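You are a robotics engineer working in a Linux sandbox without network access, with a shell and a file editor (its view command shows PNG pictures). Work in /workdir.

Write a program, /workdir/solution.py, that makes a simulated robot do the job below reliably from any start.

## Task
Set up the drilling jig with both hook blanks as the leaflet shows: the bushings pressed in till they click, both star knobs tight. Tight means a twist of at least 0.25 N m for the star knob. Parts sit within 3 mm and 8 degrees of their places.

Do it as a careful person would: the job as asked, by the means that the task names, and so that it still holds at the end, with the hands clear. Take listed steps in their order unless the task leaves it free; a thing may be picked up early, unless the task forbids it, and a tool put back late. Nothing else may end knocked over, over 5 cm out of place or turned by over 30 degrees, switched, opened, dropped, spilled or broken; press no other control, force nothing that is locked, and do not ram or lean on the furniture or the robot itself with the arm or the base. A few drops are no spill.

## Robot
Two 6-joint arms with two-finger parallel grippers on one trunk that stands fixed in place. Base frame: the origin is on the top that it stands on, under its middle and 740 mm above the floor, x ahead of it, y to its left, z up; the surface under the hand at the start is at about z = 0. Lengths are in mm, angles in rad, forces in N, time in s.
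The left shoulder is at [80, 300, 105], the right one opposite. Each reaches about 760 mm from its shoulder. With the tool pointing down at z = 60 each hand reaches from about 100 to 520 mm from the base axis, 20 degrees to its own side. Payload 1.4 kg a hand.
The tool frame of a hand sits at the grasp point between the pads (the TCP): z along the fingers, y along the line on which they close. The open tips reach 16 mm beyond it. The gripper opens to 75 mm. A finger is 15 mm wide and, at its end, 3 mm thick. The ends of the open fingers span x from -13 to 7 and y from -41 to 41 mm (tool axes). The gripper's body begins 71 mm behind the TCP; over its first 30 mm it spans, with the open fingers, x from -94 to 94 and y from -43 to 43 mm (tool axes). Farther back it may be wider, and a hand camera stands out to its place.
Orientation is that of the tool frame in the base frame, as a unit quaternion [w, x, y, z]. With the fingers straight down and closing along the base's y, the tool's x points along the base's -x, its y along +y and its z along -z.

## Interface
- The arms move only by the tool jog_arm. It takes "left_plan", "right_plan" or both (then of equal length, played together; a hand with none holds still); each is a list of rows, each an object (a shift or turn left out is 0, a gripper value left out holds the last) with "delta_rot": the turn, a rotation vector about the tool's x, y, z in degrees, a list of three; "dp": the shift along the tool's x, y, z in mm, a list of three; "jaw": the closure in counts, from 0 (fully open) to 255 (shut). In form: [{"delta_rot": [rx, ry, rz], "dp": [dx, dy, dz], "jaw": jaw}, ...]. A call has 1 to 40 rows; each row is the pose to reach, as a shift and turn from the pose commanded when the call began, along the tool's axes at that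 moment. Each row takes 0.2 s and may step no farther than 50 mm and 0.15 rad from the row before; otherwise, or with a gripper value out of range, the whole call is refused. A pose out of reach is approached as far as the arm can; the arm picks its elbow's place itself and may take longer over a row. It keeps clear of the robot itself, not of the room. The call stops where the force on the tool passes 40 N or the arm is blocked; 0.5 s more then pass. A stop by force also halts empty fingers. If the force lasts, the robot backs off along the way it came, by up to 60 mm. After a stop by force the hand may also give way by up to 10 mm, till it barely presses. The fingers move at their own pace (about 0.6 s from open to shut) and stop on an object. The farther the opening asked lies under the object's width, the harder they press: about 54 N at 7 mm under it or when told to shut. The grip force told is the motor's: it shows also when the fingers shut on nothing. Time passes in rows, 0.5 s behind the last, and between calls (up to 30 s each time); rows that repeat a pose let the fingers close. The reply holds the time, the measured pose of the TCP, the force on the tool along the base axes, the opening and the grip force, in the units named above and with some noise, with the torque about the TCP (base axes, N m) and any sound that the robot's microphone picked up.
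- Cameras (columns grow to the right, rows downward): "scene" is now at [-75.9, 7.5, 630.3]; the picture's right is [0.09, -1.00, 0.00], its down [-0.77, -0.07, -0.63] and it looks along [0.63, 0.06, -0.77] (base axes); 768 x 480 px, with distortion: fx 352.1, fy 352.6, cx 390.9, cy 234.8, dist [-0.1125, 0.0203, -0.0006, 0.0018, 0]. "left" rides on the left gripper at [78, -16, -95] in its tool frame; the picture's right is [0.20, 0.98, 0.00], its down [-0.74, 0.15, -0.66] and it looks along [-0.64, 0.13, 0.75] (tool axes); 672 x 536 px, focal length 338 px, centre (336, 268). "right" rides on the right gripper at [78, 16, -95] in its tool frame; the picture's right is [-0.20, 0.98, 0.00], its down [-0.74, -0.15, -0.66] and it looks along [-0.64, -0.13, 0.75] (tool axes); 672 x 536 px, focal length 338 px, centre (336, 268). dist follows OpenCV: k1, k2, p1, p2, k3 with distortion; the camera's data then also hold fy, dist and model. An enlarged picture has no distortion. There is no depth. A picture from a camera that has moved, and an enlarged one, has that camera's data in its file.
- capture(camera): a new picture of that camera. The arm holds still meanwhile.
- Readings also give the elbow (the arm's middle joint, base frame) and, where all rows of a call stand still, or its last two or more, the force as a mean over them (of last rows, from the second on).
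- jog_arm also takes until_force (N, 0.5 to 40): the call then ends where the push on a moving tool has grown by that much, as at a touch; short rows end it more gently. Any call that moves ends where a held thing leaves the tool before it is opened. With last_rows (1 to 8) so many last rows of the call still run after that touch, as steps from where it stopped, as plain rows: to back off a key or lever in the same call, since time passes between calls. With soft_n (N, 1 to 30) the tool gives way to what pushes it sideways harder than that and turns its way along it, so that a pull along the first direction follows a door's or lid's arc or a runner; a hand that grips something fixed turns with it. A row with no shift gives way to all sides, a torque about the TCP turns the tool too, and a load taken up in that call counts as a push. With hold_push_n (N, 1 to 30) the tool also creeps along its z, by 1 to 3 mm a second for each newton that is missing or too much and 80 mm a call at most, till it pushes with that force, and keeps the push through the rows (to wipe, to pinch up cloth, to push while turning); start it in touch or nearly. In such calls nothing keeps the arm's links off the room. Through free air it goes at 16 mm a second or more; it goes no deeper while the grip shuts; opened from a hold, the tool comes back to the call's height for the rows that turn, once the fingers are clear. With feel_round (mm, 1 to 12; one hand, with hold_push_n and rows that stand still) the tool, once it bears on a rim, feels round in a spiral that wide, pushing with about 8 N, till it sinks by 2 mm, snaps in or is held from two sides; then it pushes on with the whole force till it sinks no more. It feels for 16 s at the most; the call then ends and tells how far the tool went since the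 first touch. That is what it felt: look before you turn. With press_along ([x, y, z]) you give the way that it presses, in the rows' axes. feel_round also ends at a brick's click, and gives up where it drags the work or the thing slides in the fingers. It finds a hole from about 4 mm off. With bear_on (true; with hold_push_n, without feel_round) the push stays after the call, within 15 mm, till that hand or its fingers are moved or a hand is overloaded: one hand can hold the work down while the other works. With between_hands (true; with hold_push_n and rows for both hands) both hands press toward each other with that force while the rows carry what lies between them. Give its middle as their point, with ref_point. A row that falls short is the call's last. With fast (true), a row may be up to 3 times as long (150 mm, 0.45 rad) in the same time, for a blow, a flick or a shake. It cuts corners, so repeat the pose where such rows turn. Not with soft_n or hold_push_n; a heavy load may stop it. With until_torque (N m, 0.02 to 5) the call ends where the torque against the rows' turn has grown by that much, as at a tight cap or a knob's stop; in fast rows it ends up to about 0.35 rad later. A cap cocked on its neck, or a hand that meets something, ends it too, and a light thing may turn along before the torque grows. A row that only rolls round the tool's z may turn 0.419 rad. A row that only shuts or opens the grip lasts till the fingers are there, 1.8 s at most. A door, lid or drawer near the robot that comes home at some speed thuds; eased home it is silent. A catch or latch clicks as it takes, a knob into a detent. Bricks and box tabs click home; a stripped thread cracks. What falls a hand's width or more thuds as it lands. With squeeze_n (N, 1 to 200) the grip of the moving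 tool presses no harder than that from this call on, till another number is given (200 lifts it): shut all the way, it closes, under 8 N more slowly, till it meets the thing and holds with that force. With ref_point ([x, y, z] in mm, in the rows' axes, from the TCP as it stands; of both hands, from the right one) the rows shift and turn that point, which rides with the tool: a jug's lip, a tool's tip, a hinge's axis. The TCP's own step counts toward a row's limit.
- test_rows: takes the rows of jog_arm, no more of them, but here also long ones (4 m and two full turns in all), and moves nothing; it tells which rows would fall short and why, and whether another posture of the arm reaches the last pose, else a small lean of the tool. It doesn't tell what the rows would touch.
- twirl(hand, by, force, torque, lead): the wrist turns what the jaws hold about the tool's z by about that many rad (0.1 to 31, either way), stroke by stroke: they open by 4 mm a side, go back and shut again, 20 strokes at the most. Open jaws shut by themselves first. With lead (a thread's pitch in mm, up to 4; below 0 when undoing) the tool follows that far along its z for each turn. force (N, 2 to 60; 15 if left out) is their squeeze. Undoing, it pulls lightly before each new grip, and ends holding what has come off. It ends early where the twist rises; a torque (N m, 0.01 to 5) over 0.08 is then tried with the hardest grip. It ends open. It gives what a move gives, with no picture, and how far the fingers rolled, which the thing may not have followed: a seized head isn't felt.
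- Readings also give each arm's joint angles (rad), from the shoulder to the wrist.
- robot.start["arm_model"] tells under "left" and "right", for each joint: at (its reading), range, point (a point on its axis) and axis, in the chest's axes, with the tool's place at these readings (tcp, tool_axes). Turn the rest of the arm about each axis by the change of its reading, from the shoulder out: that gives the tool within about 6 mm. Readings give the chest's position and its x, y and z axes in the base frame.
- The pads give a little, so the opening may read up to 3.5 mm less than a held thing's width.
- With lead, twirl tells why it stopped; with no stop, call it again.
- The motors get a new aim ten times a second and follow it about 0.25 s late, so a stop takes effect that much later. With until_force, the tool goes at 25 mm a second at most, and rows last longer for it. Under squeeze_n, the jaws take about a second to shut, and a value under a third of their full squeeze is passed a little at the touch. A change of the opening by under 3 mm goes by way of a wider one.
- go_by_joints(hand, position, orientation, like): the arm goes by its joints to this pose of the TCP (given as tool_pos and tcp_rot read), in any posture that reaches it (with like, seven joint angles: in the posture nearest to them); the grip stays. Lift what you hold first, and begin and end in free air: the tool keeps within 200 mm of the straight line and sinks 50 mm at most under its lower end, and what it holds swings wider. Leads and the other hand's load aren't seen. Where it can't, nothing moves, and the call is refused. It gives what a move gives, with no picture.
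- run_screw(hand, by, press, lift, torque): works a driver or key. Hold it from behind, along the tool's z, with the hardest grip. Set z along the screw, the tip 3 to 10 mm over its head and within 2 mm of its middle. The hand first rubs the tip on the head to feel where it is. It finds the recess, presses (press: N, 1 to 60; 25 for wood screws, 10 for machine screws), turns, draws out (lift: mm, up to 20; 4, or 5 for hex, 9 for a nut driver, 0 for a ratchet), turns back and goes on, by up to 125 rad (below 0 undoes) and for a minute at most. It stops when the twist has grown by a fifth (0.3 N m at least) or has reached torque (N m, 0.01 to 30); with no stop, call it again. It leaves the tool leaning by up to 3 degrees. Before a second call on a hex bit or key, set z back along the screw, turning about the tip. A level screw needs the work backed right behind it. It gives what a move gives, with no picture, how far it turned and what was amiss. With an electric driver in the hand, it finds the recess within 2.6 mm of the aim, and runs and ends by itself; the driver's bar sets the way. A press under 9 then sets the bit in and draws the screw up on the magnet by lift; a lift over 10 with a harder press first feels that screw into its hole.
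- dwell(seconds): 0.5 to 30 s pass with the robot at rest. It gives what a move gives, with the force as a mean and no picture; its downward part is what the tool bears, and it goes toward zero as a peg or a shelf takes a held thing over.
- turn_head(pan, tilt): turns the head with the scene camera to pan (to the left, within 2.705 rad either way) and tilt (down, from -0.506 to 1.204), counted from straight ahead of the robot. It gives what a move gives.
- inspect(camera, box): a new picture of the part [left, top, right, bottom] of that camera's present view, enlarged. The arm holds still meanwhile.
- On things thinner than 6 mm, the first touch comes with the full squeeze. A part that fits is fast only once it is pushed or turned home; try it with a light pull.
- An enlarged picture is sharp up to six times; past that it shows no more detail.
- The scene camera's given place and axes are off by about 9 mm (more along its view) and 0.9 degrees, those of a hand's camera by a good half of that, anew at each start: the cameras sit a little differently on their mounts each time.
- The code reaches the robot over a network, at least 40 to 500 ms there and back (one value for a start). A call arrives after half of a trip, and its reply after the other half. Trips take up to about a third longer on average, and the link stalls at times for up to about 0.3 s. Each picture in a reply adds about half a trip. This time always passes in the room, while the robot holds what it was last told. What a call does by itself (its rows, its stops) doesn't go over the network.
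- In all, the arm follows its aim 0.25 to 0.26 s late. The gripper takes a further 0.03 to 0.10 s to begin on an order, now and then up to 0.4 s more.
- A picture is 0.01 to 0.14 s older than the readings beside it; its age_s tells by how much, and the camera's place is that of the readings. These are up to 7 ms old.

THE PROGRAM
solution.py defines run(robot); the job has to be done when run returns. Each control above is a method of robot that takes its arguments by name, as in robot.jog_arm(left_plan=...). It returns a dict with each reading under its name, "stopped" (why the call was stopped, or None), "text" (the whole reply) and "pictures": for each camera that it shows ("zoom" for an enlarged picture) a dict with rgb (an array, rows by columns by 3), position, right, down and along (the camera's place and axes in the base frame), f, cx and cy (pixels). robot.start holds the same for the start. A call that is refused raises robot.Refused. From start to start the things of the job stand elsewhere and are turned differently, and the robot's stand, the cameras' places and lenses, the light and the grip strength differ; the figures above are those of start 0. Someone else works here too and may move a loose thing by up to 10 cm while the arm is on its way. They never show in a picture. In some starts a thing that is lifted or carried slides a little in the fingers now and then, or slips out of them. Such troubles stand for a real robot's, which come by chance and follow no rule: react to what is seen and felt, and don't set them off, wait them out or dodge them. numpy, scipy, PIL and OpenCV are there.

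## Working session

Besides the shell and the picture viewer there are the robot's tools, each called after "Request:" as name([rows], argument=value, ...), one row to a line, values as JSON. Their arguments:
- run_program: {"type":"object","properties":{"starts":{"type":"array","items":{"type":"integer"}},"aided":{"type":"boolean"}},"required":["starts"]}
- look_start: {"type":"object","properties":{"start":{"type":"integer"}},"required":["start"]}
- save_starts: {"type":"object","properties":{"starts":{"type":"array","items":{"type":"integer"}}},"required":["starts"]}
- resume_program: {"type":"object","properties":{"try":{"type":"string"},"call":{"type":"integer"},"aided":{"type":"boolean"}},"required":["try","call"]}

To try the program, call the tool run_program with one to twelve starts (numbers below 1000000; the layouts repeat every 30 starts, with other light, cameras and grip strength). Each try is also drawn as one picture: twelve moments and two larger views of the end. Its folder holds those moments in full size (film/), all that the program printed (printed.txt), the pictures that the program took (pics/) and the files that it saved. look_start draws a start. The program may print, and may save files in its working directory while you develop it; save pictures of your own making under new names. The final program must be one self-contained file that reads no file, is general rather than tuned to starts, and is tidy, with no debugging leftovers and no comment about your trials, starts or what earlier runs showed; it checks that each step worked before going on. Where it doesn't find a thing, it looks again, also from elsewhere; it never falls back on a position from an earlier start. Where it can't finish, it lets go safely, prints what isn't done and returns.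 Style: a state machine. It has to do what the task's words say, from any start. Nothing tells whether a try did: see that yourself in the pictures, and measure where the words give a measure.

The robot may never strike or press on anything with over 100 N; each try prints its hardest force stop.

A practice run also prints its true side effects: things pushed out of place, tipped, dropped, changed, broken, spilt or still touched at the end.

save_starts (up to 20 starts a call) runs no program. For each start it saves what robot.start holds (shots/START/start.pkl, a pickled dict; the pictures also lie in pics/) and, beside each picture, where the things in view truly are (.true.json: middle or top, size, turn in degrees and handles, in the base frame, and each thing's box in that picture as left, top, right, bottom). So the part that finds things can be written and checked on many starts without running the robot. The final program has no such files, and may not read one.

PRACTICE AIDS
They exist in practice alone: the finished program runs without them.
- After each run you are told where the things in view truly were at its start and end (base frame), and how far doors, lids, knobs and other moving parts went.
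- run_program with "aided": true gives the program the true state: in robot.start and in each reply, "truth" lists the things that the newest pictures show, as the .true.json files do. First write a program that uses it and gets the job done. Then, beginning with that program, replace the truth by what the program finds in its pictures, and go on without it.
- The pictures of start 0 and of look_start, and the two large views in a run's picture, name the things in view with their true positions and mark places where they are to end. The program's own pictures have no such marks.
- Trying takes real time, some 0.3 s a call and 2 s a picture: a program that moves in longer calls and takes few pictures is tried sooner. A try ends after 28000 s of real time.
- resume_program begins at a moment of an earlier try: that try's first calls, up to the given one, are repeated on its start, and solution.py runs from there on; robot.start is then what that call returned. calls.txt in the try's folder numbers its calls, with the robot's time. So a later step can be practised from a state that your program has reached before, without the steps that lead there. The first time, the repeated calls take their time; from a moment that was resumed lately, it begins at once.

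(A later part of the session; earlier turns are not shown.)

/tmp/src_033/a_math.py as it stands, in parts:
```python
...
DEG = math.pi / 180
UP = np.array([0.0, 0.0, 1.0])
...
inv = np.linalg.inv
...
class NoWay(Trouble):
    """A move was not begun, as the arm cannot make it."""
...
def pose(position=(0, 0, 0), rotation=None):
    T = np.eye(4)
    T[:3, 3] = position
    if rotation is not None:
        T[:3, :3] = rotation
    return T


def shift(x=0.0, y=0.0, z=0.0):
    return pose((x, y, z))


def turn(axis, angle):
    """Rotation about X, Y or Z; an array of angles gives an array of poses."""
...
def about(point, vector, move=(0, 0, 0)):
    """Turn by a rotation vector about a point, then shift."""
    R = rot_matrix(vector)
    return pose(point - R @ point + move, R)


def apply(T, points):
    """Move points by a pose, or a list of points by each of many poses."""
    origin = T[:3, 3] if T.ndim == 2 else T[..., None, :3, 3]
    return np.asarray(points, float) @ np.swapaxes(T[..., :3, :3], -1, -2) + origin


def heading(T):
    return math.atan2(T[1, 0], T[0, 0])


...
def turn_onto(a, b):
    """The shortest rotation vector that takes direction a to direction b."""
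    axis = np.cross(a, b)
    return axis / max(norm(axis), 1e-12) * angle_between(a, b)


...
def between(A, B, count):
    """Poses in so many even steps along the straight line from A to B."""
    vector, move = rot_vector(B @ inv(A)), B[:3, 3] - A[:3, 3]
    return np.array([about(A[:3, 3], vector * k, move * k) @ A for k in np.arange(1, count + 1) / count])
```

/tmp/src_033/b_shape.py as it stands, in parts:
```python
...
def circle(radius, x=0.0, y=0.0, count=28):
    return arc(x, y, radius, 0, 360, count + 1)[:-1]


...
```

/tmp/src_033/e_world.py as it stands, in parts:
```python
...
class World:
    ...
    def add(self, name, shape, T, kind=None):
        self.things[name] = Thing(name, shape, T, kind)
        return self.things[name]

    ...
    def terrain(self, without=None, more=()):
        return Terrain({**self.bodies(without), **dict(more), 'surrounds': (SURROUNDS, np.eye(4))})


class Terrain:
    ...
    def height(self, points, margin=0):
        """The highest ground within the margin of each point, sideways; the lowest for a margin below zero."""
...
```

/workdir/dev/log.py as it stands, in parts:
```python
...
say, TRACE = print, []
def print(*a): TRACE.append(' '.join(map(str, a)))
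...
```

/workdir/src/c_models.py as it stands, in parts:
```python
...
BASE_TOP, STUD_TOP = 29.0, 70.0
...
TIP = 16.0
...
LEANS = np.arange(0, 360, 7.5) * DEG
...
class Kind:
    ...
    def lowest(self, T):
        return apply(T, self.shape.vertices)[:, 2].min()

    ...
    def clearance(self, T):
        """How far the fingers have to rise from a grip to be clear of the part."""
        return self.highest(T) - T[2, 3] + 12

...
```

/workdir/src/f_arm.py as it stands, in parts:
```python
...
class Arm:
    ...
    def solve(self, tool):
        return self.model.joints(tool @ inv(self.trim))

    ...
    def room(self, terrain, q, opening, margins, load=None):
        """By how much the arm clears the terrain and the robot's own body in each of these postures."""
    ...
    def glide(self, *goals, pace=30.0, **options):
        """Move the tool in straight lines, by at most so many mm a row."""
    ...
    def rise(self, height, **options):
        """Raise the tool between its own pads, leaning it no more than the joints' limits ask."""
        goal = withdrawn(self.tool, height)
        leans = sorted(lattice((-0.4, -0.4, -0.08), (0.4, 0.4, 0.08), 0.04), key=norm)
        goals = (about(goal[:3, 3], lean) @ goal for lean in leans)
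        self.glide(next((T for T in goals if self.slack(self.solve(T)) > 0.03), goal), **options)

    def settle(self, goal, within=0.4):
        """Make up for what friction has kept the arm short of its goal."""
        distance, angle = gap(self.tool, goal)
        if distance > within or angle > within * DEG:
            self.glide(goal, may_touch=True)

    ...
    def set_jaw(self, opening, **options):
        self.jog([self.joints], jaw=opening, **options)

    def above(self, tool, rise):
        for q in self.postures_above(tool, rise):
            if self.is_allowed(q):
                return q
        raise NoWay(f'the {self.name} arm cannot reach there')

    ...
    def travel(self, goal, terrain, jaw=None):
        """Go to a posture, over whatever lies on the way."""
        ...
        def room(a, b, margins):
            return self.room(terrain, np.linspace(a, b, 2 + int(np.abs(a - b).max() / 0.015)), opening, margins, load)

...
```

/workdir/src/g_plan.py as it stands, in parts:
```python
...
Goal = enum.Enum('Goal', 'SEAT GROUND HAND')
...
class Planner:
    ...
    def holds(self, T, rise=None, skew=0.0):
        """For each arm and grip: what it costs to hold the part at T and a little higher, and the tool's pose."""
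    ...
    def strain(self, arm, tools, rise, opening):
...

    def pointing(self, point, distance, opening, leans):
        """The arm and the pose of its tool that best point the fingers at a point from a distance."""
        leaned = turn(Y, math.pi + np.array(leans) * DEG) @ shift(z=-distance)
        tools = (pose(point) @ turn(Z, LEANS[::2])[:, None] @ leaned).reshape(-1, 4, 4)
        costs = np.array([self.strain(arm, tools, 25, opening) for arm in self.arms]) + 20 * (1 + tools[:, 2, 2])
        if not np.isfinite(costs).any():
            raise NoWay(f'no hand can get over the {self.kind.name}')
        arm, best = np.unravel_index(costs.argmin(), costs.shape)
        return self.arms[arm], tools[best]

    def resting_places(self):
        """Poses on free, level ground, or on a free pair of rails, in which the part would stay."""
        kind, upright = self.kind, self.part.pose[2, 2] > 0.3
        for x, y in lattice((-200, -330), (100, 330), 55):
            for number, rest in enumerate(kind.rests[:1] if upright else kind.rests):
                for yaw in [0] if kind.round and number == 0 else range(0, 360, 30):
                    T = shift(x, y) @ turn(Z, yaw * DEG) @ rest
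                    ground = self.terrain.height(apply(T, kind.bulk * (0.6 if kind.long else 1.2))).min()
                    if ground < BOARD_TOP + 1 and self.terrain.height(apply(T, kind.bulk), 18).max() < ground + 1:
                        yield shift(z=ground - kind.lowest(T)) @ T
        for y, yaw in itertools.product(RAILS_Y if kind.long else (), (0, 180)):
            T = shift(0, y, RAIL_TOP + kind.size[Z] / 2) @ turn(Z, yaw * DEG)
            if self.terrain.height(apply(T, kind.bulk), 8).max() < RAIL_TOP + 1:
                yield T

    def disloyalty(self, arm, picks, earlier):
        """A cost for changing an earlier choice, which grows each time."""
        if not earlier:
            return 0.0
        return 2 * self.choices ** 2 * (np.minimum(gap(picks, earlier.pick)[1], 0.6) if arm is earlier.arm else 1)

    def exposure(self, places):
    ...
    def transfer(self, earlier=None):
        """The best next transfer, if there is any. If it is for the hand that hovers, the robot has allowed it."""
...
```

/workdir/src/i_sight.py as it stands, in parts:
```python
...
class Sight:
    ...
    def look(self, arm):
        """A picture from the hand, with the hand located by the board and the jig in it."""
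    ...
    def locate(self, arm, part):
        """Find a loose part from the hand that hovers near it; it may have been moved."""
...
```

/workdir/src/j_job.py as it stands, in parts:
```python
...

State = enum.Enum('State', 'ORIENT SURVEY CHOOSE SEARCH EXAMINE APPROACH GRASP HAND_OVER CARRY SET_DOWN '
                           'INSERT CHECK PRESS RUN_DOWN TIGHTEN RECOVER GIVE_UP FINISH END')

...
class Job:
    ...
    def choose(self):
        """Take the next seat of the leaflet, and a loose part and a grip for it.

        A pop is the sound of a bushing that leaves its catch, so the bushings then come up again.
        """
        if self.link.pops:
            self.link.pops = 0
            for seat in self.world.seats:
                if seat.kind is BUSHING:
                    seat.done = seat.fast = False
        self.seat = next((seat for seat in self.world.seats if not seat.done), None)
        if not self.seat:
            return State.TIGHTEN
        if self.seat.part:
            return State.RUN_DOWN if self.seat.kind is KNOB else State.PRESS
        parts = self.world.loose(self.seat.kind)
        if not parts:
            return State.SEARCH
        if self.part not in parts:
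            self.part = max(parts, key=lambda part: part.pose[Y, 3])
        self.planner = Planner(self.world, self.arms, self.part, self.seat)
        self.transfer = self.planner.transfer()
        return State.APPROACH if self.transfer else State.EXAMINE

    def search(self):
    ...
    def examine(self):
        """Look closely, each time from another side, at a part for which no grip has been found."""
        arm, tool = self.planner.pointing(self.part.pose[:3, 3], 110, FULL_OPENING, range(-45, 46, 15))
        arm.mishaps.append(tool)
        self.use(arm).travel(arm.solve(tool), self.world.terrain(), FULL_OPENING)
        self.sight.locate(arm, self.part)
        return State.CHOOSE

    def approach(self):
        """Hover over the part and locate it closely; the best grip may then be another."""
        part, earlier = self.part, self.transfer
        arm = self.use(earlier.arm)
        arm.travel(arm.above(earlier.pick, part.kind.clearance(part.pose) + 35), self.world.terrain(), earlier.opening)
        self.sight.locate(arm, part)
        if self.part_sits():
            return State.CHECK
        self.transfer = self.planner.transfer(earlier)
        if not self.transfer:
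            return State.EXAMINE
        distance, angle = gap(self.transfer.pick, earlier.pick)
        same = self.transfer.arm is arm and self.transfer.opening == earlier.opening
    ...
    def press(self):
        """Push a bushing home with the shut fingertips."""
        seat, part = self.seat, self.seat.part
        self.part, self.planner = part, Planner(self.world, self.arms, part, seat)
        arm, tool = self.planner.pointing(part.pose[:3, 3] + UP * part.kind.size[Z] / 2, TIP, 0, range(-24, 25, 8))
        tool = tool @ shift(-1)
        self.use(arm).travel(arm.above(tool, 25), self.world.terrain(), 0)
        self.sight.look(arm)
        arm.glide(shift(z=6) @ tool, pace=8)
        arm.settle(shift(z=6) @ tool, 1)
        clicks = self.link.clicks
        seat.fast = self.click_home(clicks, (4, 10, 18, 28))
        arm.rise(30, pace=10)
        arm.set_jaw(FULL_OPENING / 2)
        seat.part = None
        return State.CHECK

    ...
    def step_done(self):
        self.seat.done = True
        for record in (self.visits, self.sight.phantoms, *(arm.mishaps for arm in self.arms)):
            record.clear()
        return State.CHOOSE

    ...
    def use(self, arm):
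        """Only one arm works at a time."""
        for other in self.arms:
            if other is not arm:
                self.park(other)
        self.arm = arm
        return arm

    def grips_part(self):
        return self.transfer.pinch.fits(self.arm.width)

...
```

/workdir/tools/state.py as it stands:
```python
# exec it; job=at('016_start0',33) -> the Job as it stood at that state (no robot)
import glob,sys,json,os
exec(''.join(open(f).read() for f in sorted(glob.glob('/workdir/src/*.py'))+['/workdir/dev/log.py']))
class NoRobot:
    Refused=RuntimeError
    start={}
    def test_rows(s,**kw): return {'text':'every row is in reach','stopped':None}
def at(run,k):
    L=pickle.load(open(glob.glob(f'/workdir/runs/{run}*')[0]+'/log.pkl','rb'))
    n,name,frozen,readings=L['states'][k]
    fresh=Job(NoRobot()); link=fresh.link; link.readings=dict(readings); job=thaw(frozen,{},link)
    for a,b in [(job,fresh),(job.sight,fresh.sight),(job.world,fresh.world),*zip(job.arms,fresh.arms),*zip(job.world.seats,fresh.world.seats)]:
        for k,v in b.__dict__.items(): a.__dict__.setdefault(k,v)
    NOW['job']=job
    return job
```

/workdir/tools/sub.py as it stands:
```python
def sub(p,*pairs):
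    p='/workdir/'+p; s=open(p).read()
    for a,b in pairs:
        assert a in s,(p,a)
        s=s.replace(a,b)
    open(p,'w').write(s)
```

```bash
cd /workdir; rm -rf /tmp/src_035; cp -r src /tmp/src_035
cat > /tmp/e1.py <<'EOF'
exec(open('/workdir/tools/sub.py').read())
sub('src/g_plan.py',
('''    def pointing(self, point, distance, opening, leans):
        """The arm and the pose of its tool that best point the fingers at a point from a distance."""
        leaned = turn(Y, math.pi + np.array(leans) * DEG) @ shift(z=-distance)
        tools = (pose(point) @ turn(Z, LEANS[::2])[:, None] @ leaned).reshape(-1, 4, 4)
        costs = np.array([self.strain(arm, tools, 25, opening) for arm in self.arms]) + 20 * (1 + tools[:, 2, 2])
        if not np.isfinite(costs).any():
            raise NoWay(f'no hand can get over the {self.kind.name}')
        arm, best = np.unravel_index(costs.argmin(), costs.shape)
        return self.arms[arm], tools[best]
''','''    def pointing(self, point, distance, opening, leans, moves=(np.eye(4),)):
        """The arm and the pose of its tool that best point the fingers at a point from a distance, through all the moves."""
        leaned = turn(Y, math.pi + np.array(leans) * DEG) @ shift(z=-distance)
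        tools = (pose(point) @ turn(Z, LEANS[::2])[:, None] @ leaned).reshape(-1, 4, 4)
        strains = [[self.strain(arm, move @ tools, 25, opening) for arm in self.arms] for move in moves]
        costs = np.max(strains, 0) + 20 * (1 + tools[:, 2, 2])
        if not np.isfinite(costs).any():
            raise NoWay(f'no hand can get over the {self.kind.name}')
        arm, best = np.unravel_index(costs.argmin(), costs.shape)
        return self.arms[arm], tools[best]

    def shove(self):
        """The arm, and the first and last pose of its shut fingers, that slide the part to where it can be gripped."""
        kind, T = self.kind, self.part.pose
        points, spare = apply(T, kind.shape.points[::3]), kind.clearance(T)
        ways = turn(Z, heading(T) + LEANS[::12 if kind.long else 2])[:, :3, X]
        for length, way in itertools.product((40, 80, 130, 180), ways):
            rooms = self.terrain.room(points + np.linspace(0, length, 20)[:, None, None] * way, -4, 0)
            if rooms.min() > -2 and np.isfinite(self.holds(pose(length * way - rooms[-1] * UP) @ T)[0]).any():
                behind = T[:3, 3] + way * (np.min((points - T[:3, 3]) @ way) - spare)
                moves = [pose(step * way) for step in np.linspace(0, length + spare, 12)]
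                with contextlib.suppress(NoWay):
                    arm, tool = self.pointing(behind, TIP - 2, 0, range(-30, 31, 10), moves)
                    return arm, tool, moves[-1] @ tool
        raise NoWay(f'the {kind.name} cannot be slid clear')
'''))
sub('src/j_job.py',
("SEARCH EXAMINE APPROACH GRASP HAND_OVER CARRY SET_DOWN '\n                           'INSERT","SEARCH EXAMINE SHOVE APPROACH GRASP HAND_OVER CARRY '\n                           'SET_DOWN INSERT"),
('''        if self.part not in parts:
            self.part = max(parts, key=lambda part: part.pose[Y, 3])
        self.planner = Planner(self.world, self.arms, self.part, self.seat)
        self.transfer = self.planner.transfer()
        return State.APPROACH if self.transfer else State.EXAMINE
''','''        # The part in work comes first, then one that has fallen onto the jig.
        parts.sort(key=lambda part: (part is self.part, part.pose[Z, 3] > BASE_TOP + 4, part.pose[Y, 3]), reverse=True)
        for part in parts:
            self.part, self.planner = part, Planner(self.world, self.arms, part, self.seat)
            self.transfer = self.planner.transfer()
            if self.transfer:
                return State.APPROACH
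        return State.EXAMINE
'''),
('''        self.sight.locate(arm, self.part)
        return State.CHOOSE

    def approach(self):''','''        self.sight.locate(arm, self.part)
        return State.CHOOSE if self.visits[State.EXAMINE] < 2 or self.planner.transfer() else State.SHOVE

    def shove(self):
        """Slide a part that the fingers cannot get round to where they can."""
        arm, start, end = self.planner.shove()
        self.use(arm).travel(arm.above(start, 40), self.world.terrain(), 0)
        self.sight.look(arm)
        arm.glide(shift(z=15) @ start, start, pace=8, until_force=14)
        arm.glide(end, pace=8, may_touch=True, until_force=18)
        self.part.pose = shift(*(arm.tool - start)[:2, 3]) @ self.part.pose
        arm.rise(35, pace=10, may_touch=True)
        return State.SURVEY

    def approach(self):'''))
EOF
python /tmp/e1.py
cat > /tmp/dead.py <<'EOF'
exec(open('/workdir/tools/state.py').read().split("if __name__")[0])
for run,ks in (('035_start90',(105,107,109,124)),('035_start101',(73,75,77,80)),('035_start107',(10,12,14,25)),('035_start109',(32,34))):
  for k in ks:
    job=at(run,k); t=time.time()
    for a in job.arms: a.mishaps=[]
    s=job.choose(); out=f'{run}:{k} {s.name} {job.part.name} {job.part.pose[:3,3].round()} z{job.part.pose[:3,2].round(2)}'
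    if s is State.EXAMINE:
        try:
            arm,a,b=job.planner.shove(); out+=f' | {arm.name} {a[:3,3].round()} -> {b[:3,3].round()} z{a[:3,2].round(2)} y{a[:3,1].round(2)}'
        except NoWay as e: out+=' | '+str(e)
    say(out,f'{time.time()-t:.1f}s')
EOF
OMP_NUM_THREADS=1 python /tmp/dead.py
```

```text
035_start90:105 APPROACH drill bushing 0 [  10. -326.   20.] z[ 0. -0.  1.] 1.3s
035_start90:107 APPROACH drill bushing 0 [  10. -326.   20.] z[ 0. -0.  1.] 1.3s
035_start90:109 APPROACH drill bushing 0 [  10. -326.   20.] z[ 0. -0.  1.] 1.2s
035_start90:124 APPROACH drill bushing 0 [  10. -326.   20.] z[ 0. -0.  1.] 1.2s
035_start101:73 EXAMINE guide bar 0 [-54.   2.  24.] z[ 0.65 -0.01 -0.76] | the guide bar cannot be slid clear 0.5s
035_start101:75 EXAMINE guide bar 0 [-53.   2.  24.] z[ 0.63  0.   -0.78] | the guide bar cannot be slid clear 0.5s
035_start101:77 EXAMINE guide bar 0 [-54.   1.  24.] z[ 0.65  0.   -0.76] | the guide bar cannot be slid clear 0.5s
035_start101:80 EXAMINE guide bar 0 [-54.   2.  25.] z[ 0.66 -0.01 -0.76] | the guide bar cannot be slid clear 0.5s
035_start107:10 EXAMINE nest plate 0 [138.  22.  13.] z[ 0.26 -0.    0.96] | the nest plate cannot be slid clear 0.5s
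035_start107:12 EXAMINE nest plate 0 [138.  22.  13.] z[ 0.28 -0.    0.96] | the nest plate cannot be slid clear 0.5s
035_start107:14 EXAMINE nest plate 0 [136.  23.  14.] z[0.28 0.01 0.96] | the nest plate cannot be slid clear 0.5s
035_start107:25 EXAMINE nest plate 0 [138.  22.  13.] z[ 0.29 -0.    0.96] | the nest plate cannot be slid clear 0.5s
035_start109:32 APPROACH hook blank 1 [30. 41. 46.] z[0. 0. 1.] 0.2s
035_start109:34 APPROACH hook blank 1 [30. 41. 46.] z[0. 0. 1.] 5.0s
```

```bash
cd /workdir; cat > /tmp/dead2.py <<'EOF'
exec(open('/workdir/tools/state.py').read().split("if __name__")[0])
for run,k in (('035_start101',75),('035_start107',12),('035_start90',107)):
    job=at(run,k)
    for a in job.arms: a.mishaps=[]
    self=Planner(job.world,job.arms,job.part,job.seat)
    kind, T = self.kind, self.part.pose
    points, spare = apply(T, kind.shape.points[::3]), kind.clearance(T)
    ways = turn(Z, heading(T) + LEANS[::12 if kind.long else 4])[:, :3, X]
    say(run,T[:3,3].round(),spare)
    for length, way in itertools.product((40, 80, 130, 180), ways):
        rooms = self.terrain.room(points + np.linspace(0, length, 20)[:, None, None] * way, -4, 0)
        if rooms.min()<-6: continue
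        h=self.holds(pose(length * way - rooms[-1] * UP) @ T)[0]; h2=self.holds(pose(length * way) @ T)[0]
        behind = T[:3, 3] + way * (np.min((points - T[:3, 3]) @ way) - spare)
        moves = [pose(step * way) for step in np.linspace(0, length + spare, 12)]
        try: arm, tool = self.pointing(behind, TIP - 2, 0, range(-30, 31, 10), moves); p=arm.name
        except NoWay: p=None
        say('  ',length,way.round(2),rooms.min().round(1),rooms[-1].round(1),h.min().round(1),h2.min().round(1),behind.round(),p)
EOF
OMP_NUM_THREADS=1 python /tmp/dead2.py
```

```text
035_start101 [-53.   2.  24.] 24.76418412649692
   40 [-0.  1.  0.] -0.1 -0.1 inf inf [ -53. -135.   24.] right
   40 [-1. -0.  0.] -0.1 -0.1 inf inf [-15.   2.  24.] None
   40 [ 0. -1.  0.] -0.1 -0.1 inf inf [-54. 138.  24.] left
   80 [-0.  1.  0.] -0.1 -0.1 inf inf [ -53. -135.   24.] right
   80 [-1. -0.  0.] -0.1 10.9 inf 9.1 [-15.   2.  24.] None
   80 [ 0. -1.  0.] -0.1 -0.1 inf inf [-54. 138.  24.] left
   130 [-0.  1.  0.] -0.1 -0.1 inf inf [ -53. -135.   24.] right
   130 [-1. -0.  0.] -0.1 10.9 14.6 13.8 [-15.   2.  24.] None
   130 [ 0. -1.  0.] -0.1 -0.1 inf inf [-54. 138.  24.] right
   180 [-0.  1.  0.] -0.1 -0.1 inf inf [ -53. -135.   24.] right
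   180 [-1. -0.  0.] -0.1 10.6 17.7 17.7 [-15.   2.  24.] None
   180 [ 0. -1.  0.] -0.1 -0.1 inf inf [-54. 138.  24.] right
035_start107 [138.  22.  13.] 24.97426125848723
   40 [-0.05 -1.    0.  ] -0.1 -0.1 inf inf [145. 159.  13.] left
   40 [0.05 1.   0.  ] -0.1 -0.1 inf inf [ 130. -115.   13.] None
   80 [0.05 1.   0.  ] -0.1 -0.1 inf inf [ 130. -115.   13.] None
   130 [0.05 1.   0.  ] -0.1 -0.1 inf inf [ 130. -115.   13.] None
   180 [0.05 1.   0.  ] -0.1 -0.1 inf inf [ 130. -115.   13.] None
035_start90 [-16.  20.  43.] 23.355609424746135
   40 [-0.25  0.97  0.  ] 0.8 1.5 2.0 1.9 [ -8. -13.  43.] None
   40 [-0.7   0.72  0.  ] 0.8 7.3 0.4 0.1 [ 8. -6. 43.] None
   40 [-0.96  0.27  0.  ] 0.8 17.8 2.4 0.1 [18. 10. 43.] None
   40 [-0.97 -0.25  0.  ] 0.8 17.8 2.4 0.1 [18. 28. 43.] None
   40 [-0.72 -0.7   0.  ] 0.8 8.0 0.4 0.1 [ 9. 45. 43.] None
   40 [-0.27 -0.96  0.  ] 0.8 2.9 1.3 1.3 [-7. 53. 43.] None
   80 [-0.25  0.97  0.  ] 0.8 6.3 1.2 1.2 [ -8. -13.  43.] None
   80 [-0.7   0.72  0.  ] 0.8 24.0 0.4 0.1 [ 8. -6. 43.] None
   80 [-0.96  0.27  0.  ] 0.8 24.0 0.1 0.1 [18. 10. 43.] None
   80 [-0.97 -0.25  0.  ] 0.8 24.0 0.1 0.1 [18. 28. 43.] None
   80 [-0.72 -0.7   0.  ] 0.8 24.0 0.4 0.1 [ 9. 45. 43.] None
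   80 [-0.27 -0.96  0.  ] 0.8 6.3 0.7 0.7 [-7. 53. 43.] None
   130 [-0.25  0.97  0.  ] 0.8 24.0 0.6 0.1 [ -8. -13.  43.] None
   130 [-0.7   0.72  0.  ] 0.8 24.0 0.1 0.1 [ 8. -6. 43.] None
   130 [-0.96  0.27  0.  ] 0.8 35.0 inf 0.1 [18. 10. 43.] None
   130 [-0.97 -0.25  0.  ] 0.8 35.0 9.5 0.1 [18. 28. 43.] None
   130 [-0.72 -0.7   0.  ] 0.8 24.0 0.1 0.1 [ 9. 45. 43.] None
   130 [-0.27 -0.96  0.  ] 0.8 24.0 6.1 0.1 [-7. 53. 43.] None
   180 [-0.25  0.97  0.  ] 0.8 24.0 0.1 0.1 [ -8. -13.  43.] None
   180 [-0.7   0.72  0.  ] 0.8 35.0 inf 0.1 [ 8. -6. 43.] None
   180 [-0.96  0.27  0.  ] 0.8 35.0 0.1 0.1 [18. 10. 43.] None
   180 [-0.97 -0.25  0.  ] 0.8 35.0 1.1 0.6 [18. 28. 43.] None
   180 [-0.72 -0.7   0.  ] 0.8 35.0 2.2 0.1 [ 9. 45. 43.] None
   180 [-0.27 -0.96  0.  ] 0.8 24.0 0.1 0.1 [-7. 53. 43.] None
```

```bash
cd /workdir
cat > /tmp/e2.py <<'EOF'
exec(open('/workdir/tools/sub.py').read())
import re
s=open('/workdir/src/g_plan.py').read()
a=s.index('    def shove(self):'); b=s.index('    def resting_places(self):')
s=s[:a]+'''    def drag(self):
        """The arm, the pose of its shut fingers on the part, and the move to where the part would best be gripped."""
        kind, T = self.kind, self.part.pose
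        axis = np.abs(T[Z, :3]).argmax()
        level = about(T[:3, 3], turn_onto(T[:3, axis], UP * np.sign(T[Z, axis]))) @ T

        def cost(move):
            grounds = [self.terrain.height(apply(step @ level, kind.shape.points), -3).max() for step in between(np.eye(4), move, 4)]
            if max(grounds) > T[Z, 3]:
                return math.inf
            return self.holds(shift(z=grounds[-1] - kind.lowest(level)) @ move @ level)[0].min()

        moves = [shift(*xy) for length in (28, 45) for xy in circle(length, count=12)]
        costs = np.array([cost(move) for move in moves])
        for number in np.argsort(costs)[:np.isfinite(costs).sum()]:
            with contextlib.suppress(NoWay):
                return *self.pointing(T[:3, 3], TIP + 4, 0, range(-32, 33, 8), (np.eye(4), moves[number])), moves[number]
        raise NoWay(f'the {kind.name} cannot be drawn clear')

'''+s[b:]
open('/workdir/src/g_plan.py','w').write(s)
s=open('/workdir/src/j_job.py').read()
a=s.index('    def shove(self):'); b=s.index('    def approach(self):')
s=s[:a]+'''    def drag(self):
        """Lay the shut fingertips on a part that they cannot get round, and draw it to where they can."""
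        arm, tool, move = self.planner.drag()
        self.hover(arm, shift(z=self.part.kind.clearance(self.part.pose) - 12) @ tool)
        arm.press(4, [arm.joints] * 8)
        arm.press(4, arm.solve(between(arm.tool, move @ arm.tool, 15)))
        arm.rise(35, pace=10, may_touch=True)
        return State.SURVEY

'''+s[b:]
s=s.replace('EXAMINE SHOVE','EXAMINE DRAG').replace('State.SHOVE','State.DRAG')
open('/workdir/src/j_job.py','w').write(s)
sub('src/j_job.py',
('''        tool = tool @ shift(-1)
        self.use(arm).travel(arm.above(tool, 25), self.world.terrain(), 0)
        self.sight.look(arm)
        arm.glide(shift(z=6) @ tool, pace=8)
        arm.settle(shift(z=6) @ tool, 1)
''','''        self.hover(arm, shift(z=6) @ tool @ shift(-1))
'''),
('''    def grips_part(self):''','''    def hover(self, arm, tool):
        """Bring the shut fingertips to a pose just over a part."""
        self.use(arm).travel(arm.above(tool, 20), self.world.terrain(), 0)
        self.sight.look(arm)
        arm.glide(tool, pace=8)
        arm.settle(tool, 1)

    def grips_part(self):'''))
EOF
python /tmp/e2.py
cat > /tmp/dead.py <<'EOF'
exec(open('/workdir/tools/state.py').read().split("if __name__")[0])
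for run,ks in (('035_start90',(105,107,109,124)),('035_start101',(73,75,77,80)),('035_start107',(10,12,14,25))):
  for k in ks:
    job=at(run,k); t=time.time()
    for a in job.arms: a.mishaps=[]
    job.planner=Planner(job.world,job.arms,job.part,job.seat); out=f'{run}:{k} {job.part.name} {job.part.pose[:3,3].round()} z{job.part.pose[:3,2].round(2)}'
    try:
        arm,a,b=job.planner.drag(); out+=f' | {arm.name} {a[:3,3].round()} -> {b[:3,3].round()} z{a[:3,2].round(2)} y{a[:3,1].round(2)}'
    except NoWay as e: out+=' | '+str(e)
    say(out,f'{time.time()-t:.1f}s')
EOF
OMP_NUM_THREADS=1 python /tmp/dead.py; python --version
```

```text
035_start90:105 drill bushing 1 [-16.  20.  43.] z[0.92 0.08 0.37] | left [-16.  20.  63.] -> [-24.  14.   0.] z[ 0. -0. -1.] y[0.97 0.26 0.  ] 0.5s
035_start90:107 drill bushing 1 [-16.  20.  43.] z[0.93 0.08 0.36] | left [-16.  20.  63.] -> [-22.  39.   0.] z[ 0. -0. -1.] y[0.97 0.26 0.  ] 0.4s
035_start90:109 drill bushing 1 [-17.  19.  43.] z[0.92 0.08 0.38] | left [-25.  19.  61.] -> [-24. -14.   0.] z[ 0.41  0.   -0.91] y[0. 1. 0.] 0.5s
035_start90:124 drill bushing 1 [-17.  20.  43.] z[0.92 0.08 0.37] | right [-22.  20.  62.] -> [-22.  39.   0.] z[ 0.28 -0.   -0.96] y[-0. -1.  0.] 0.4s
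035_start101:73 guide bar 0 [-54.   2.  24.] z[ 0.65 -0.01 -0.76] | right [-54.   2.  44.] -> [-39.  22.   0.] z[ 0.  0. -1.] y[-0.71  0.71  0.  ] 0.3s
035_start101:75 guide bar 0 [-53.   2.  24.] z[ 0.63  0.   -0.78] | right [-53.   2.  44.] -> [-39.  22.   0.] z[ 0.  0. -1.] y[-0.71  0.71  0.  ] 0.3s
035_start101:77 guide bar 0 [-54.   1.  24.] z[ 0.65  0.   -0.76] | right [-54.   1.  44.] -> [-39.  22.   0.] z[ 0.  0. -1.] y[-0.71  0.71  0.  ] 0.3s
035_start101:80 guide bar 0 [-54.   2.  25.] z[ 0.66 -0.01 -0.76] | right [-54.   2.  45.] -> [-39.  22.   0.] z[ 0.  0. -1.] y[-0.71  0.71  0.  ] 0.3s
035_start107:10 nest plate 0 [138.  22.  13.] z[ 0.26 -0.    0.96] | left [132.  23.  32.] -> [-14.  24.   0.] z[ 0.27 -0.07 -0.96] y[0.26 0.97 0.  ] 0.3s
035_start107:12 nest plate 0 [138.  22.  13.] z[ 0.28 -0.    0.96] | left [132.  23.  32.] -> [-14.  24.   0.] z[ 0.27 -0.07 -0.96] y[0.26 0.97 0.  ] 0.2s
035_start107:14 nest plate 0 [136.  23.  14.] z[0.28 0.01 0.96] | left [131.  25.  33.] -> [-14.  24.   0.] z[ 0.27 -0.07 -0.96] y[0.26 0.97 0.  ] 0.3s
035_start107:25 nest plate 0 [138.  22.  13.] z[ 0.29 -0.    0.96] | left [132.  23.  32.] -> [-14.  24.   0.] z[ 0.27 -0.07 -0.96] y[0.26 0.97 0.  ] 0.3s
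Python 3.13.15
```

```bash
cd /workdir
cat > /tmp/e3.py <<'EOF'
exec(open('/workdir/tools/sub.py').read())
sub('src/g_plan.py',
('and the move to where the part would best be gripped."""','and the move to where most grips would reach the part."""'),
('''        def cost(move):
''','''        def grips_after(move):
'''),
('''                return math.inf
            return self.holds(shift(z=grounds[-1] - kind.lowest(level)) @ move @ level)[0].min()
''','''                return 0
            return np.isfinite(self.holds(shift(z=grounds[-1] - kind.lowest(level)) @ move @ level)[0]).sum()
'''),
('''        costs = np.array([cost(move) for move in moves])
        for number in np.argsort(costs)[:np.isfinite(costs).sum()]:
            with contextlib.suppress(NoWay):
                return *self.pointing(T[:3, 3], TIP + 4, 0, range(-32, 33, 8), (np.eye(4), moves[number])), moves[number]
''','''        for move in sorted(filter(grips_after, moves), key=grips_after, reverse=True):
            with contextlib.suppress(NoWay):
                return *self.pointing(T[:3, 3], TIP + 4, 0, range(-32, 33, 8), (np.eye(4), move)), move
'''))
EOF
python /tmp/e3.py; OMP_NUM_THREADS=1 python /tmp/dead.py
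cat > dev/corner.py <<'EOF'
# ---- development only: let go of the parts in awkward places, to practise the recovery
RNG, DONE = np.random.default_rng(time.time_ns() % 2 ** 32), set()
_carry = Job.carry
def carry(self):
    kind, arm, w = self.seat.kind, self.arm, self.world
    if self.transfer.goal is Goal.SEAT and kind not in DONE and kind in (PLATE, BAR, BUSHING):
        DONE.add(kind); y = RNG.uniform(-30, 30)
        if kind is PLATE: L = w.things['leaflet'].pose; T = L @ shift(-29, y - L[1, 3], 42) @ turn(Z, -90 * DEG)
        if kind is BAR: T = shift(-55, y, 42) @ turn(Z, -90 * DEG)
        if kind is BUSHING: T = shift(-21, y, 75) @ turn(Y, -50 * DEG)
        twins = turn(Z, np.arange(24) * 15 * DEG) if kind is BUSHING else turn(Z, np.array([0, math.pi]))
        tools = T @ twins @ inv(arm.hold); tools = tools[tools[:, 2, 2] < -.5]
        slack = arm.slack(arm.solve(tools)); goal = tools[slack.argmax()]
        if slack.max() > .05:
            print(' DROP', self.seat.name, T[:3, 3])
            arm.travel(arm.above(goal, 40), w.terrain(without=self.part)); self.sight.look(arm); arm.glide(goal, pace=10)
            part, arm.held = self.part, None
            arm.set_jaw(self.transfer.opening); arm.rise(50, pace=10); self.visits.clear()
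            return State.SURVEY
    return _carry(self)
Job.carry = carry
Job.run_down = lambda self: self.step_done()
_choose = Job.choose
def choose(self):
    if all(s.done for s in self.world.seats[:6]): return State.FINISH
    return _choose(self)
Job.choose = choose
EOF
python tools/build.py dev/log.py dev/corner.py
```

```text
035_start90:105 drill bushing 1 [-16.  20.  43.] z[0.92 0.08 0.37] | left [-16.  20.  63.] -> [-28.   0.   0.] z[ 0. -0. -1.] y[0.97 0.26 0.  ] 0.8s
035_start90:107 drill bushing 1 [-16.  20.  43.] z[0.93 0.08 0.36] | left [-16.  20.  63.] -> [-28.   0.   0.] z[ 0. -0. -1.] y[0.97 0.26 0.  ] 0.8s
035_start90:109 drill bushing 1 [-17.  19.  43.] z[0.92 0.08 0.38] | left [-25.  19.  61.] -> [-28.   0.   0.] z[ 0.41  0.   -0.91] y[0. 1. 0.] 0.8s
035_start90:124 drill bushing 1 [-17.  20.  43.] z[0.92 0.08 0.37] | right [-22.  20.  62.] -> [-28.   0.   0.] z[ 0.28 -0.   -0.96] y[-0. -1.  0.] 0.8s
035_start101:73 guide bar 0 [-54.   2.  24.] z[ 0.65 -0.01 -0.76] | right [-54.   2.  44.] -> [-45.   0.   0.] z[ 0.  0. -1.] y[-0.71  0.71  0.  ] 0.5s
035_start101:75 guide bar 0 [-53.   2.  24.] z[ 0.63  0.   -0.78] | right [-53.   2.  44.] -> [-45.   0.   0.] z[ 0.  0. -1.] y[-0.71  0.71  0.  ] 0.5s
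035_start101:77 guide bar 0 [-54.   1.  24.] z[ 0.65  0.   -0.76] | right [-54.   1.  44.] -> [-45.   0.   0.] z[ 0.  0. -1.] y[-0.71  0.71  0.  ] 0.5s
035_start101:80 guide bar 0 [-54.   2.  25.] z[ 0.66 -0.01 -0.76] | right [-54.   2.  45.] -> [-45.   0.   0.] z[ 0.  0. -1.] y[-0.71  0.71  0.  ] 0.5s
035_start107:10 nest plate 0 [138.  22.  13.] z[ 0.26 -0.    0.96] | left [132.  23.  32.] -> [-14.  24.   0.] z[ 0.27 -0.07 -0.96] y[0.26 0.97 0.  ] 0.4s
035_start107:12 nest plate 0 [138.  22.  13.] z[ 0.28 -0.    0.96] | left [132.  23.  32.] -> [-14.  24.   0.] z[ 0.27 -0.07 -0.96] y[0.26 0.97 0.  ] 0.4s
035_start107:14 nest plate 0 [136.  23.  14.] z[0.28 0.01 0.96] | left [131.  25.  33.] -> [ 0. 45.  0.] z[ 0.27 -0.07 -0.96] y[0.26 0.97 0.  ] 0.4s
035_start107:25 nest plate 0 [138.  22.  13.] z[ 0.29 -0.    0.96] | left [132.  23.  32.] -> [-14.  24.   0.] z[ 0.27 -0.07 -0.96] y[0.26 0.97 0.  ] 0.4s
2309 lines
```

```bash
cd /workdir; sed -i 's/for length in (28, 45) for xy/for length in (20, 30, 45) for xy/' src/g_plan.py; OMP_NUM_THREADS=1 python /tmp/dead.py | tail -5; python tools/build.py dev/log.py dev/corner.py
```

```text
035_start101:80 guide bar 0 [-54.   2.  25.] z[ 0.66 -0.01 -0.76] | right [-54.   2.  45.] -> [-45.   0.   0.] z[ 0.  0. -1.] y[-0.71  0.71  0.  ] 0.6s
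035_start107:10 nest plate 0 [138.  22.  13.] z[ 0.26 -0.    0.96] | left [132.  23.  32.] -> [-15.  26.   0.] z[ 0.27 -0.07 -0.96] y[0.26 0.97 0.  ] 0.6s
035_start107:12 nest plate 0 [138.  22.  13.] z[ 0.28 -0.    0.96] | left [132.  23.  32.] -> [-15.  26.   0.] z[ 0.27 -0.07 -0.96] y[0.26 0.97 0.  ] 0.6s
035_start107:14 nest plate 0 [136.  23.  14.] z[0.28 0.01 0.96] | left [131.  25.  33.] -> [-10.  17.   0.] z[ 0.27 -0.07 -0.96] y[0.26 0.97 0.  ] 0.6s
035_start107:25 nest plate 0 [138.  22.  13.] z[ 0.29 -0.    0.96] | left [132.  23.  32.] -> [-15.  26.   0.] z[ 0.27 -0.07 -0.96] y[0.26 0.97 0.  ] 0.7s
2309 lines
```

Request:
run_program(starts=[120,121,122,123,125,127,131,137])

```text
start 120: the program ran to its end; ended at 746 s after 182 calls; force stops 0; side effects: none; picture: runs/036_start120/film.png
truly, at the start (base frame, mm): red nest plate middle [308.0, 248.0, 23.0], turned 0.0 degrees; guide bar middle [308.0, -132.0, 24.0], turned 0.0 degrees; hook blank middle [148.0, 134.0, 16.0], turned -14.0 degrees; hook blank middle [379.0, 426.0, 10.0], turned -16.0 degrees; drill bushing middle [318.0, -278.0, 20.0], turned 8.0 degrees; star knob middle [158.0, -303.0, 13.0], turned 145.0 degrees; drill bushing middle [415.0, 9.0, 20.0], turned -135.0 degrees; star knob middle [426.0, -50.0, 24.0], turned -115.0 degrees; jig base middle [323.0, 48.0, 41.0], turned -90.0 degrees; jig build board middle [308.0, 48.0, 11.0], turned -90.0 degrees; drilling jig leaflet middle [577.0, 6.0, 133.0], turned -88.0 degrees
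truly, at the end (base frame, mm): red nest plate middle [454.0, 20.0, 11.0], turned -88.0 degrees; guide bar middle [308.0, -132.0, 24.0], turned 0.0 degrees; hook blank middle [148.0, 134.0, 16.0], turned -14.0 degrees; hook blank middle [379.0, 426.0, 10.0], turned -16.0 degrees; drill bushing middle [318.0, -278.0, 20.0], turned 8.0 degrees; star knob middle [158.0, -303.0, 13.0], turned 145.0 degrees; drill bushing middle [415.0, 9.0, 20.0], turned -135.0 degrees; star knob middle [410.0, -51.0, 24.0], turned -120.0 degrees
drag: the nest plate cannot be drawn clear / drag: the nest plate cannot be drawn clear / drag: the nest plate cannot be drawn clear / drag: the nest plate cannot be drawn clear / drag: the nest plate cannot be drawn clear / drag: the nest plate cannot be drawn clear / drag: the nest plate cannot be drawn clear / drag: the nest plate cannot be drawn clear / Not done: the nest plate is not in place; the left blank is not in place; the right blank is not in place; the

start 121: the program ran to its end; ended at 480 s after 231 calls; force stops 0; side effects: none; picture: runs/036_start121/film.png
truly, at the start (base frame, mm): red nest plate middle [358.0, 248.0, 23.0], turned 0.0 degrees; guide bar middle [358.0, -132.0, 24.0], turned 0.0 degrees; hook blank middle [404.0, 429.0, 10.0], turned 66.0 degrees; hook blank middle [444.0, 322.0, 21.0], turned 16.0 degrees; drill bushing middle [215.0, -322.0, 9.0], turned -46.0 degrees; star knob middle [195.0, -126.0, 13.0], turned -27.0 degrees; drill bushing middle [475.0, -324.0, 9.0], turned 14.0 degrees; star knob middle [210.0, -49.0, 16.0], turned -69.0 degrees; jig base middle [373.0, 48.0, 41.0], turned -90.0 degrees; jig build board middle [358.0, 48.0, 11.0], turned -90.0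 degrees; drilling jig leaflet middle [623.0, 36.0, 133.0], turned -90.0 degrees
truly, at the end (base frame, mm): red nest plate middle [376.0, 48.0, 33.0], turned -90.0 degrees; guide bar middle [368.0, 48.0, 53.0], turned 90.0 degrees; hook blank middle [376.0, 91.0, 38.0], turned -90.0 degrees; hook blank middle [375.0, 5.0, 39.0], turned -90.0 degrees; drill bushing middle [368.0, 91.0, 58.0], turned -149.0 degrees; star knob middle [195.0, -126.0, 13.0], turned -27.0 degrees; drill bushing middle [368.0, 5.0, 58.0], turned 69.0 degrees; star knob middle [210.0, -49.0, 16.0], turned -69.0 degrees
Not done: the left knob is not in place; the right knob is not in place.

start 122: the program ran to its end; ended at 518 s after 136 calls; force stops 0; side effects: none; picture: runs/036_start122/film.png
truly, at the start (base frame, mm): red nest plate middle [258.0, 98.0, 23.0], turned 0.0 degrees; guide bar middle [258.0, -282.0, 24.0], turned 0.0 degrees; hook blank middle [217.0, 269.0, 10.0], turned -8.0 degrees; hook blank middle [380.0, -13.0, 21.0], turned -125.0 degrees; drill bushing middle [367.0, -133.0, 20.0], turned 62.0 degrees; star knob middle [215.0, -476.0, 19.0], turned 3.0 degrees; drill bushing middle [164.0, -232.0, 20.0], turned 177.0 degrees; star knob middle [322.0, -465.0, 13.0], turned 59.0 degrees; drilling jig leaflet middle [528.0, -102.0, 133.0], turned -90.0 degrees; jig base middle [273.0, -102.0, 41.0], turned -90.0 degrees; jig build board middle [258.0, -102.0, 11.0], turned -90.0 degrees
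truly, at the end (base frame, mm): red nest plate middle [406.0, -69.0, 23.0], turned -95.0 degrees; guide bar middle [258.0, -282.0, 24.0], turned 0.0 degrees; hook blank middle [217.0, 269.0, 10.0], turned -8.0 degrees; hook blank middle [381.0, -13.0, 22.0], turned -125.0 degrees; drill bushing middle [367.0, -133.0, 20.0], turned 62.0 degrees; star knob middle [215.0, -476.0, 19.0], turned 3.0 degrees; drill bushing middle [164.0, -232.0, 20.0], turned 177.0 degrees; star knob middle [322.0, -465.0, 13.0], turned 59.0 degrees
drag: the nest plate cannot be drawn clear / drag: the nest plate cannot be drawn clear / drag: the nest plate cannot be drawn clear / drag: the nest plate cannot be drawn clear / drag: the nest plate cannot be drawn clear / drag: the nest plate cannot be drawn clear / drag: the nest plate cannot be drawn clear / drag: the nest plate cannot be drawn clear / drag: the nest plate cannot be drawn clear / drag: the nest plate cannot be drawn clear / drag: the nest plate cannot be drawn clear / drag: the nest plate cannot be drawn clear / drag: the nest plate cannot be drawn clear / Not done: the nest plate is not in place; the left blank is not in place; the right blank is not in place; the

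start 123: the program ran to its end; ended at 338 s after 112 calls; force stops 0; side effects: none; picture: runs/036_start123/film.png
truly, at the start (base frame, mm): red nest plate middle [308.0, 198.0, 23.0], turned 0.0 degrees; guide bar middle [308.0, -182.0, 24.0], turned 0.0 degrees; hook blank middle [156.0, 192.0, 15.0], turned -87.0 degrees; hook blank middle [337.0, 305.0, 21.0], turned -77.0 degrees; drill bushing middle [143.0, -244.0, 9.0], turned -121.0 degrees; star knob middle [247.0, -253.0, 24.0], turned 150.0 degrees; drill bushing middle [424.0, 46.0, 20.0], turned -10.0 degrees; star knob middle [328.0, -335.0, 24.0], turned -132.0 degrees; drilling jig leaflet middle [572.0, -119.0, 133.0], turned -89.0 degrees; jig base middle [323.0, -2.0, 41.0], turned -90.0 degrees; jig build board middle [308.0, -2.0, 11.0], turned -90.0 degrees
truly, at the end (base frame, mm): red nest plate middle [429.0, -2.0, 15.0], turned -85.0 degrees; guide bar middle [308.0, -182.0, 24.0], turned 0.0 degrees; hook blank middle [156.0, 192.0, 15.0], turned -87.0 degrees; hook blank middle [337.0, 305.0, 21.0], turned -77.0 degrees; drill bushing middle [143.0, -244.0, 9.0], turned -121.0 degrees; star knob middle [247.0, -253.0, 24.0], turned 150.0 degrees; drill bushing middle [414.0, 45.0, 20.0], turned -84.0 degrees; star knob middle [328.0, -335.0, 24.0], turned -132.0 degrees
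Not done: the nest plate is not in place; the left blank is not in place; the right blank is not in place; the

start 125: the program ran to its end; ended at 678 s after 342 calls; force stops 0; side effects: none; picture: runs/036_start125/film.png
truly, at the start (base frame, mm): red nest plate middle [358.0, 148.0, 23.0], turned 0.0 degrees; guide bar middle [358.0, -232.0, 24.0], turned 0.0 degrees; hook blank middle [208.0, 246.0, 17.0], turned -155.0 degrees; hook blank middle [393.0, 237.0, 21.0], turned -96.0 degrees; drill bushing middle [262.0, -84.0, 20.0], turned -53.0 degrees; star knob middle [253.0, -304.0, 24.0], turned -144.0 degrees; drill bushing middle [516.0, -339.0, 9.0], turned -13.0 degrees; star knob middle [450.0, -293.0, 24.0], turned 175.0 degrees; jig base middle [373.0, -52.0, 41.0], turned -90.0 degrees; jig build board middle [358.0, -52.0, 11.0], turned -90.0 degrees; drilling jig leaflet middle [612.0, 8.0, 133.0], turned -87.0 degrees
truly, at the end (base frame, mm): red nest plate middle [375.0, -52.0, 33.0], turned -90.0 degrees; guide bar middle [368.0, -52.0, 53.0], turned 90.0 degrees; hook blank middle [375.0, -9.0, 38.0], turned -90.0 degrees; hook blank middle [375.0, -96.0, 39.0], turned -90.0 degrees; drill bushing middle [368.0, -95.0, 58.0], turned -12.0 degrees; star knob middle [253.0, -304.0, 24.0], turned -144.0 degrees; drill bushing middle [368.0, -9.0, 58.0], turned 38.0 degrees; star knob middle [450.0, -293.0, 24.0], turned 175.0 degrees
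The right blank is not in its place yet. / approach: the drill bushing is not where it was seen / Not done: the left knob is not in place; the right knob is not in place.

start 127: the program ran to its end; ended at 680 s after 335 calls; force stops 0; side effects: none; picture: runs/036_start127/film.png
truly, at the start (base frame, mm): red nest plate middle [308.0, 98.0, 23.0], turned 0.0 degrees; guide bar middle [308.0, -282.0, 24.0], turned 0.0 degrees; hook blank middle [350.0, 266.0, 10.0], turned 145.0 degrees; hook blank middle [441.0, 199.0, 21.0], turned -103.0 degrees; star knob middle [187.0, -189.0, 24.0], turned 127.0 degrees; drill bushing middle [430.0, -36.0, 20.0], turned -166.0 degrees; star knob middle [280.0, -378.0, 24.0], turned 156.0 degrees; drilling jig leaflet middle [569.0, -140.0, 133.0], turned -92.0 degrees; jig base middle [323.0, -102.0, 41.0], turned -90.0 degrees; jig build board middle [308.0, -102.0, 11.0], turned -90.0 degrees
truly, at the end (base frame, mm): red nest plate middle [326.0, -102.0, 33.0], turned -90.0 degrees; guide bar middle [317.0, -103.0, 53.0], turned 90.0 degrees; hook blank middle [325.0, -58.0, 38.0], turned -90.0 degrees; hook blank middle [325.0, -145.0, 39.0], turned -90.0 degrees; drill bushing middle [317.0, -60.0, 58.0], turned 94.0 degrees; star knob middle [187.0, -189.0, 24.0], turned 127.0 degrees; drill bushing middle [317.0, -146.0, 58.0], turned 179.0 degrees; star knob middle [280.0, -378.0, 24.0], turned 156.0 degrees
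carry: the left arm was stopped: stopped in row 11 (left hand): the held thing left the tool; the commanded po / approach: the drill bushing is not where it was seen / Not done: the left knob is not in place; the right knob is not in place.

start 131: the program ran to its end; ended at 528 s after 249 calls; force stops 0; side effects: none; picture: runs/036_start131/film.png
truly, at the start (base frame, mm): red nest plate middle [308.0, 98.0, 23.0], turned 0.0 degrees; guide bar middle [308.0, -282.0, 24.0], turned 0.0 degrees; hook blank middle [378.0, 277.0, 10.0], turned -72.0 degrees; hook blank middle [178.0, 1.0, 21.0], turned 135.0 degrees; star knob middle [393.0, -385.0, 24.0], turned 76.0 degrees; drill bushing middle [429.0, -125.0, 20.0], turned -133.0 degrees; star knob middle [336.0, -482.0, 13.0], turned -88.0 degrees; jig base middle [323.0, -102.0, 41.0], turned -90.0 degrees; jig build board middle [308.0, -102.0, 11.0], turned -90.0 degrees; drilling jig leaflet middle [561.0, -101.0, 133.0], turned -92.0 degrees
truly, at the end (base frame, mm): red nest plate middle [326.0, -101.0, 33.0], turned -91.0 degrees; guide bar middle [317.0, -102.0, 53.0], turned 89.0 degrees; hook blank middle [326.0, -58.0, 38.0], turned -91.0 degrees; hook blank middle [325.0, -144.0, 39.0], turned -90.0 degrees; drill bushing middle [318.0, -59.0, 58.0], turned -68.0 degrees; star knob middle [393.0, -385.0, 24.0], turned 76.0 degrees; drill bushing middle [317.0, -145.0, 58.0], turned 170.0 degrees; star knob middle [336.0, -482.0, 13.0], turned -88.0 degrees
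grasp: the fingers shut to 33.2 mm on the guide bar / Not done: the left knob is not in place; the right knob is not in place.

start 137: the program ran to its end; ended at 677 s after 293 calls; force stops 0; side effects: none; picture: runs/036_start137/film.png
truly, at the start (base frame, mm): red nest plate middle [358.0, 248.0, 23.0], turned 0.0 degrees; guide bar middle [358.0, -132.0, 24.0], turned 0.0 degrees; hook blank middle [473.0, 428.0, 10.0], turned -45.0 degrees; hook blank middle [262.0, 407.0, 16.0], turned -169.0 degrees; drill bushing middle [209.0, -173.0, 9.0], turned -56.0 degrees; star knob middle [204.0, -282.0, 13.0], turned -81.0 degrees; drill bushing middle [211.0, -116.0, 9.0], turned -7.0 degrees; star knob middle [275.0, -337.0, 13.0], turned -133.0 degrees; jig base middle [373.0, 48.0, 41.0], turned -90.0 degrees; jig build board middle [358.0, 48.0, 11.0], turned -90.0 degrees; drilling jig leaflet middle [620.0, 3.0, 133.0], turned -92.0 degrees
truly, at the end (base frame, mm): red nest plate middle [376.0, 48.0, 33.0], turned -90.0 degrees; guide bar middle [368.0, 47.0, 53.0], turned 90.0 degrees; hook blank middle [377.0, 90.0, 38.0], turned -90.0 degrees; hook blank middle [376.0, 6.0, 39.0], turned -90.0 degrees; drill bushing middle [368.0, 90.0, 58.0], turned 128.0 degrees; star knob middle [204.0, -282.0, 13.0], turned -81.0 degrees; drill bushing middle [369.0, 4.0, 58.0], turned -125.0 degrees; star knob middle [275.0, -337.0, 13.0], turned -133.0 degrees
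Not done: the left knob is not in place; the right knob is not in place.
```

```bash
cd /workdir; for s in 120 121 122 123 125 127 131 137; do echo "== $s: $(grep '^== \[' runs/036_start$s/trace.txt | awk '{print $6}' | tr '\n' ' ' | sed 's/CHOOSE //g; s/APPROACH/A/g; s/GRASP/G/g; s/CARRY/C/g; s/INSERT/I/g; s/CHECK/K/g; s/SURVEY/S/g; s/EXAMINE/E/g; s/RECOVER/R/g')"; grep DROP runs/036_start$s/trace.txt | tr '\n' ' '; echo; done
```

```text
== 120: ORIENT S A G S A E E DRAG S E DRAG R S E DRAG S E DRAG S E DRAG S E DRAG S E DRAG R S E DRAG R S E DRAG R S E DRAG R S E DRAG R S E DRAG R S E DRAG R S GIVE_UP FINISH 
 DROP nest plate [143.24  -9.21  41.99] 
== 121: ORIENT S A G C I K A G A G A G C I K A G C I K A G S A G C I K A G S A G C I K PRESS K A G C I K FINISH 
 DROP guide bar [-55.   -16.73  42.  ]  DROP left bushing [-21.    22.96  75.  ] 
== 122: ORIENT S A G S E E DRAG R S E DRAG R S E DRAG R S E DRAG R S E DRAG R S E DRAG R S E DRAG R S E DRAG R S E DRAG R S E DRAG R S E DRAG R S E DRAG R S E DRAG R S GIVE_UP FINISH 
 DROP nest plate [145.34  28.64  41.92] 
== 123: ORIENT S A G S A E E DRAG S A G A G A G A G A G A G A G A G A G A G A G A G A G GIVE_UP FINISH 
 DROP nest plate [136.55   5.7   41.91] 
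== 125: ORIENT S A G C I K A G C SET_DOWN A G C I K A G C I K A G C I K A G S A E E DRAG S E A G C SET_DOWN A G C I K A G S A R S A G C SET_DOWN A G C I K PRESS K A G C I K FINISH 
 DROP guide bar [-55.    -7.21  42.  ]  DROP left bushing [-21.     0.44  75.  ] 
== 127: ORIENT S A G C I K A G C R S A G C SET_DOWN A G C SET_DOWN A G C I K A G C I K A G S A A E A E A E DRAG S A G C I K A G S A R S A G C SET_DOWN A G C SET_DOWN A G C I K SEARCH A G C I K FINISH 
 DROP guide bar [-55.   -16.18  42.  ]  DROP left bushing [-21.    14.54  75.  ] 
== 131: ORIENT S A G C I K A G C I K A G C I K A G S A A G R S A G C I K A G S A G C SET_DOWN A G C I K A G C I K FINISH 
 DROP guide bar [-55.    27.61  42.  ]  DROP left bushing [-21.    8.6  75. ] 
== 137: ORIENT S A G C I K A G C I K A G C SET_DOWN A G C I K A G S A E E DRAG S A A A G C SET_DOWN A G C I K A G S A G C I K A G C I K PRESS K FINISH 
 DROP guide bar [-55.     0.48  42.  ]  DROP left bushing [-21.   -26.55  75.  ] 
```

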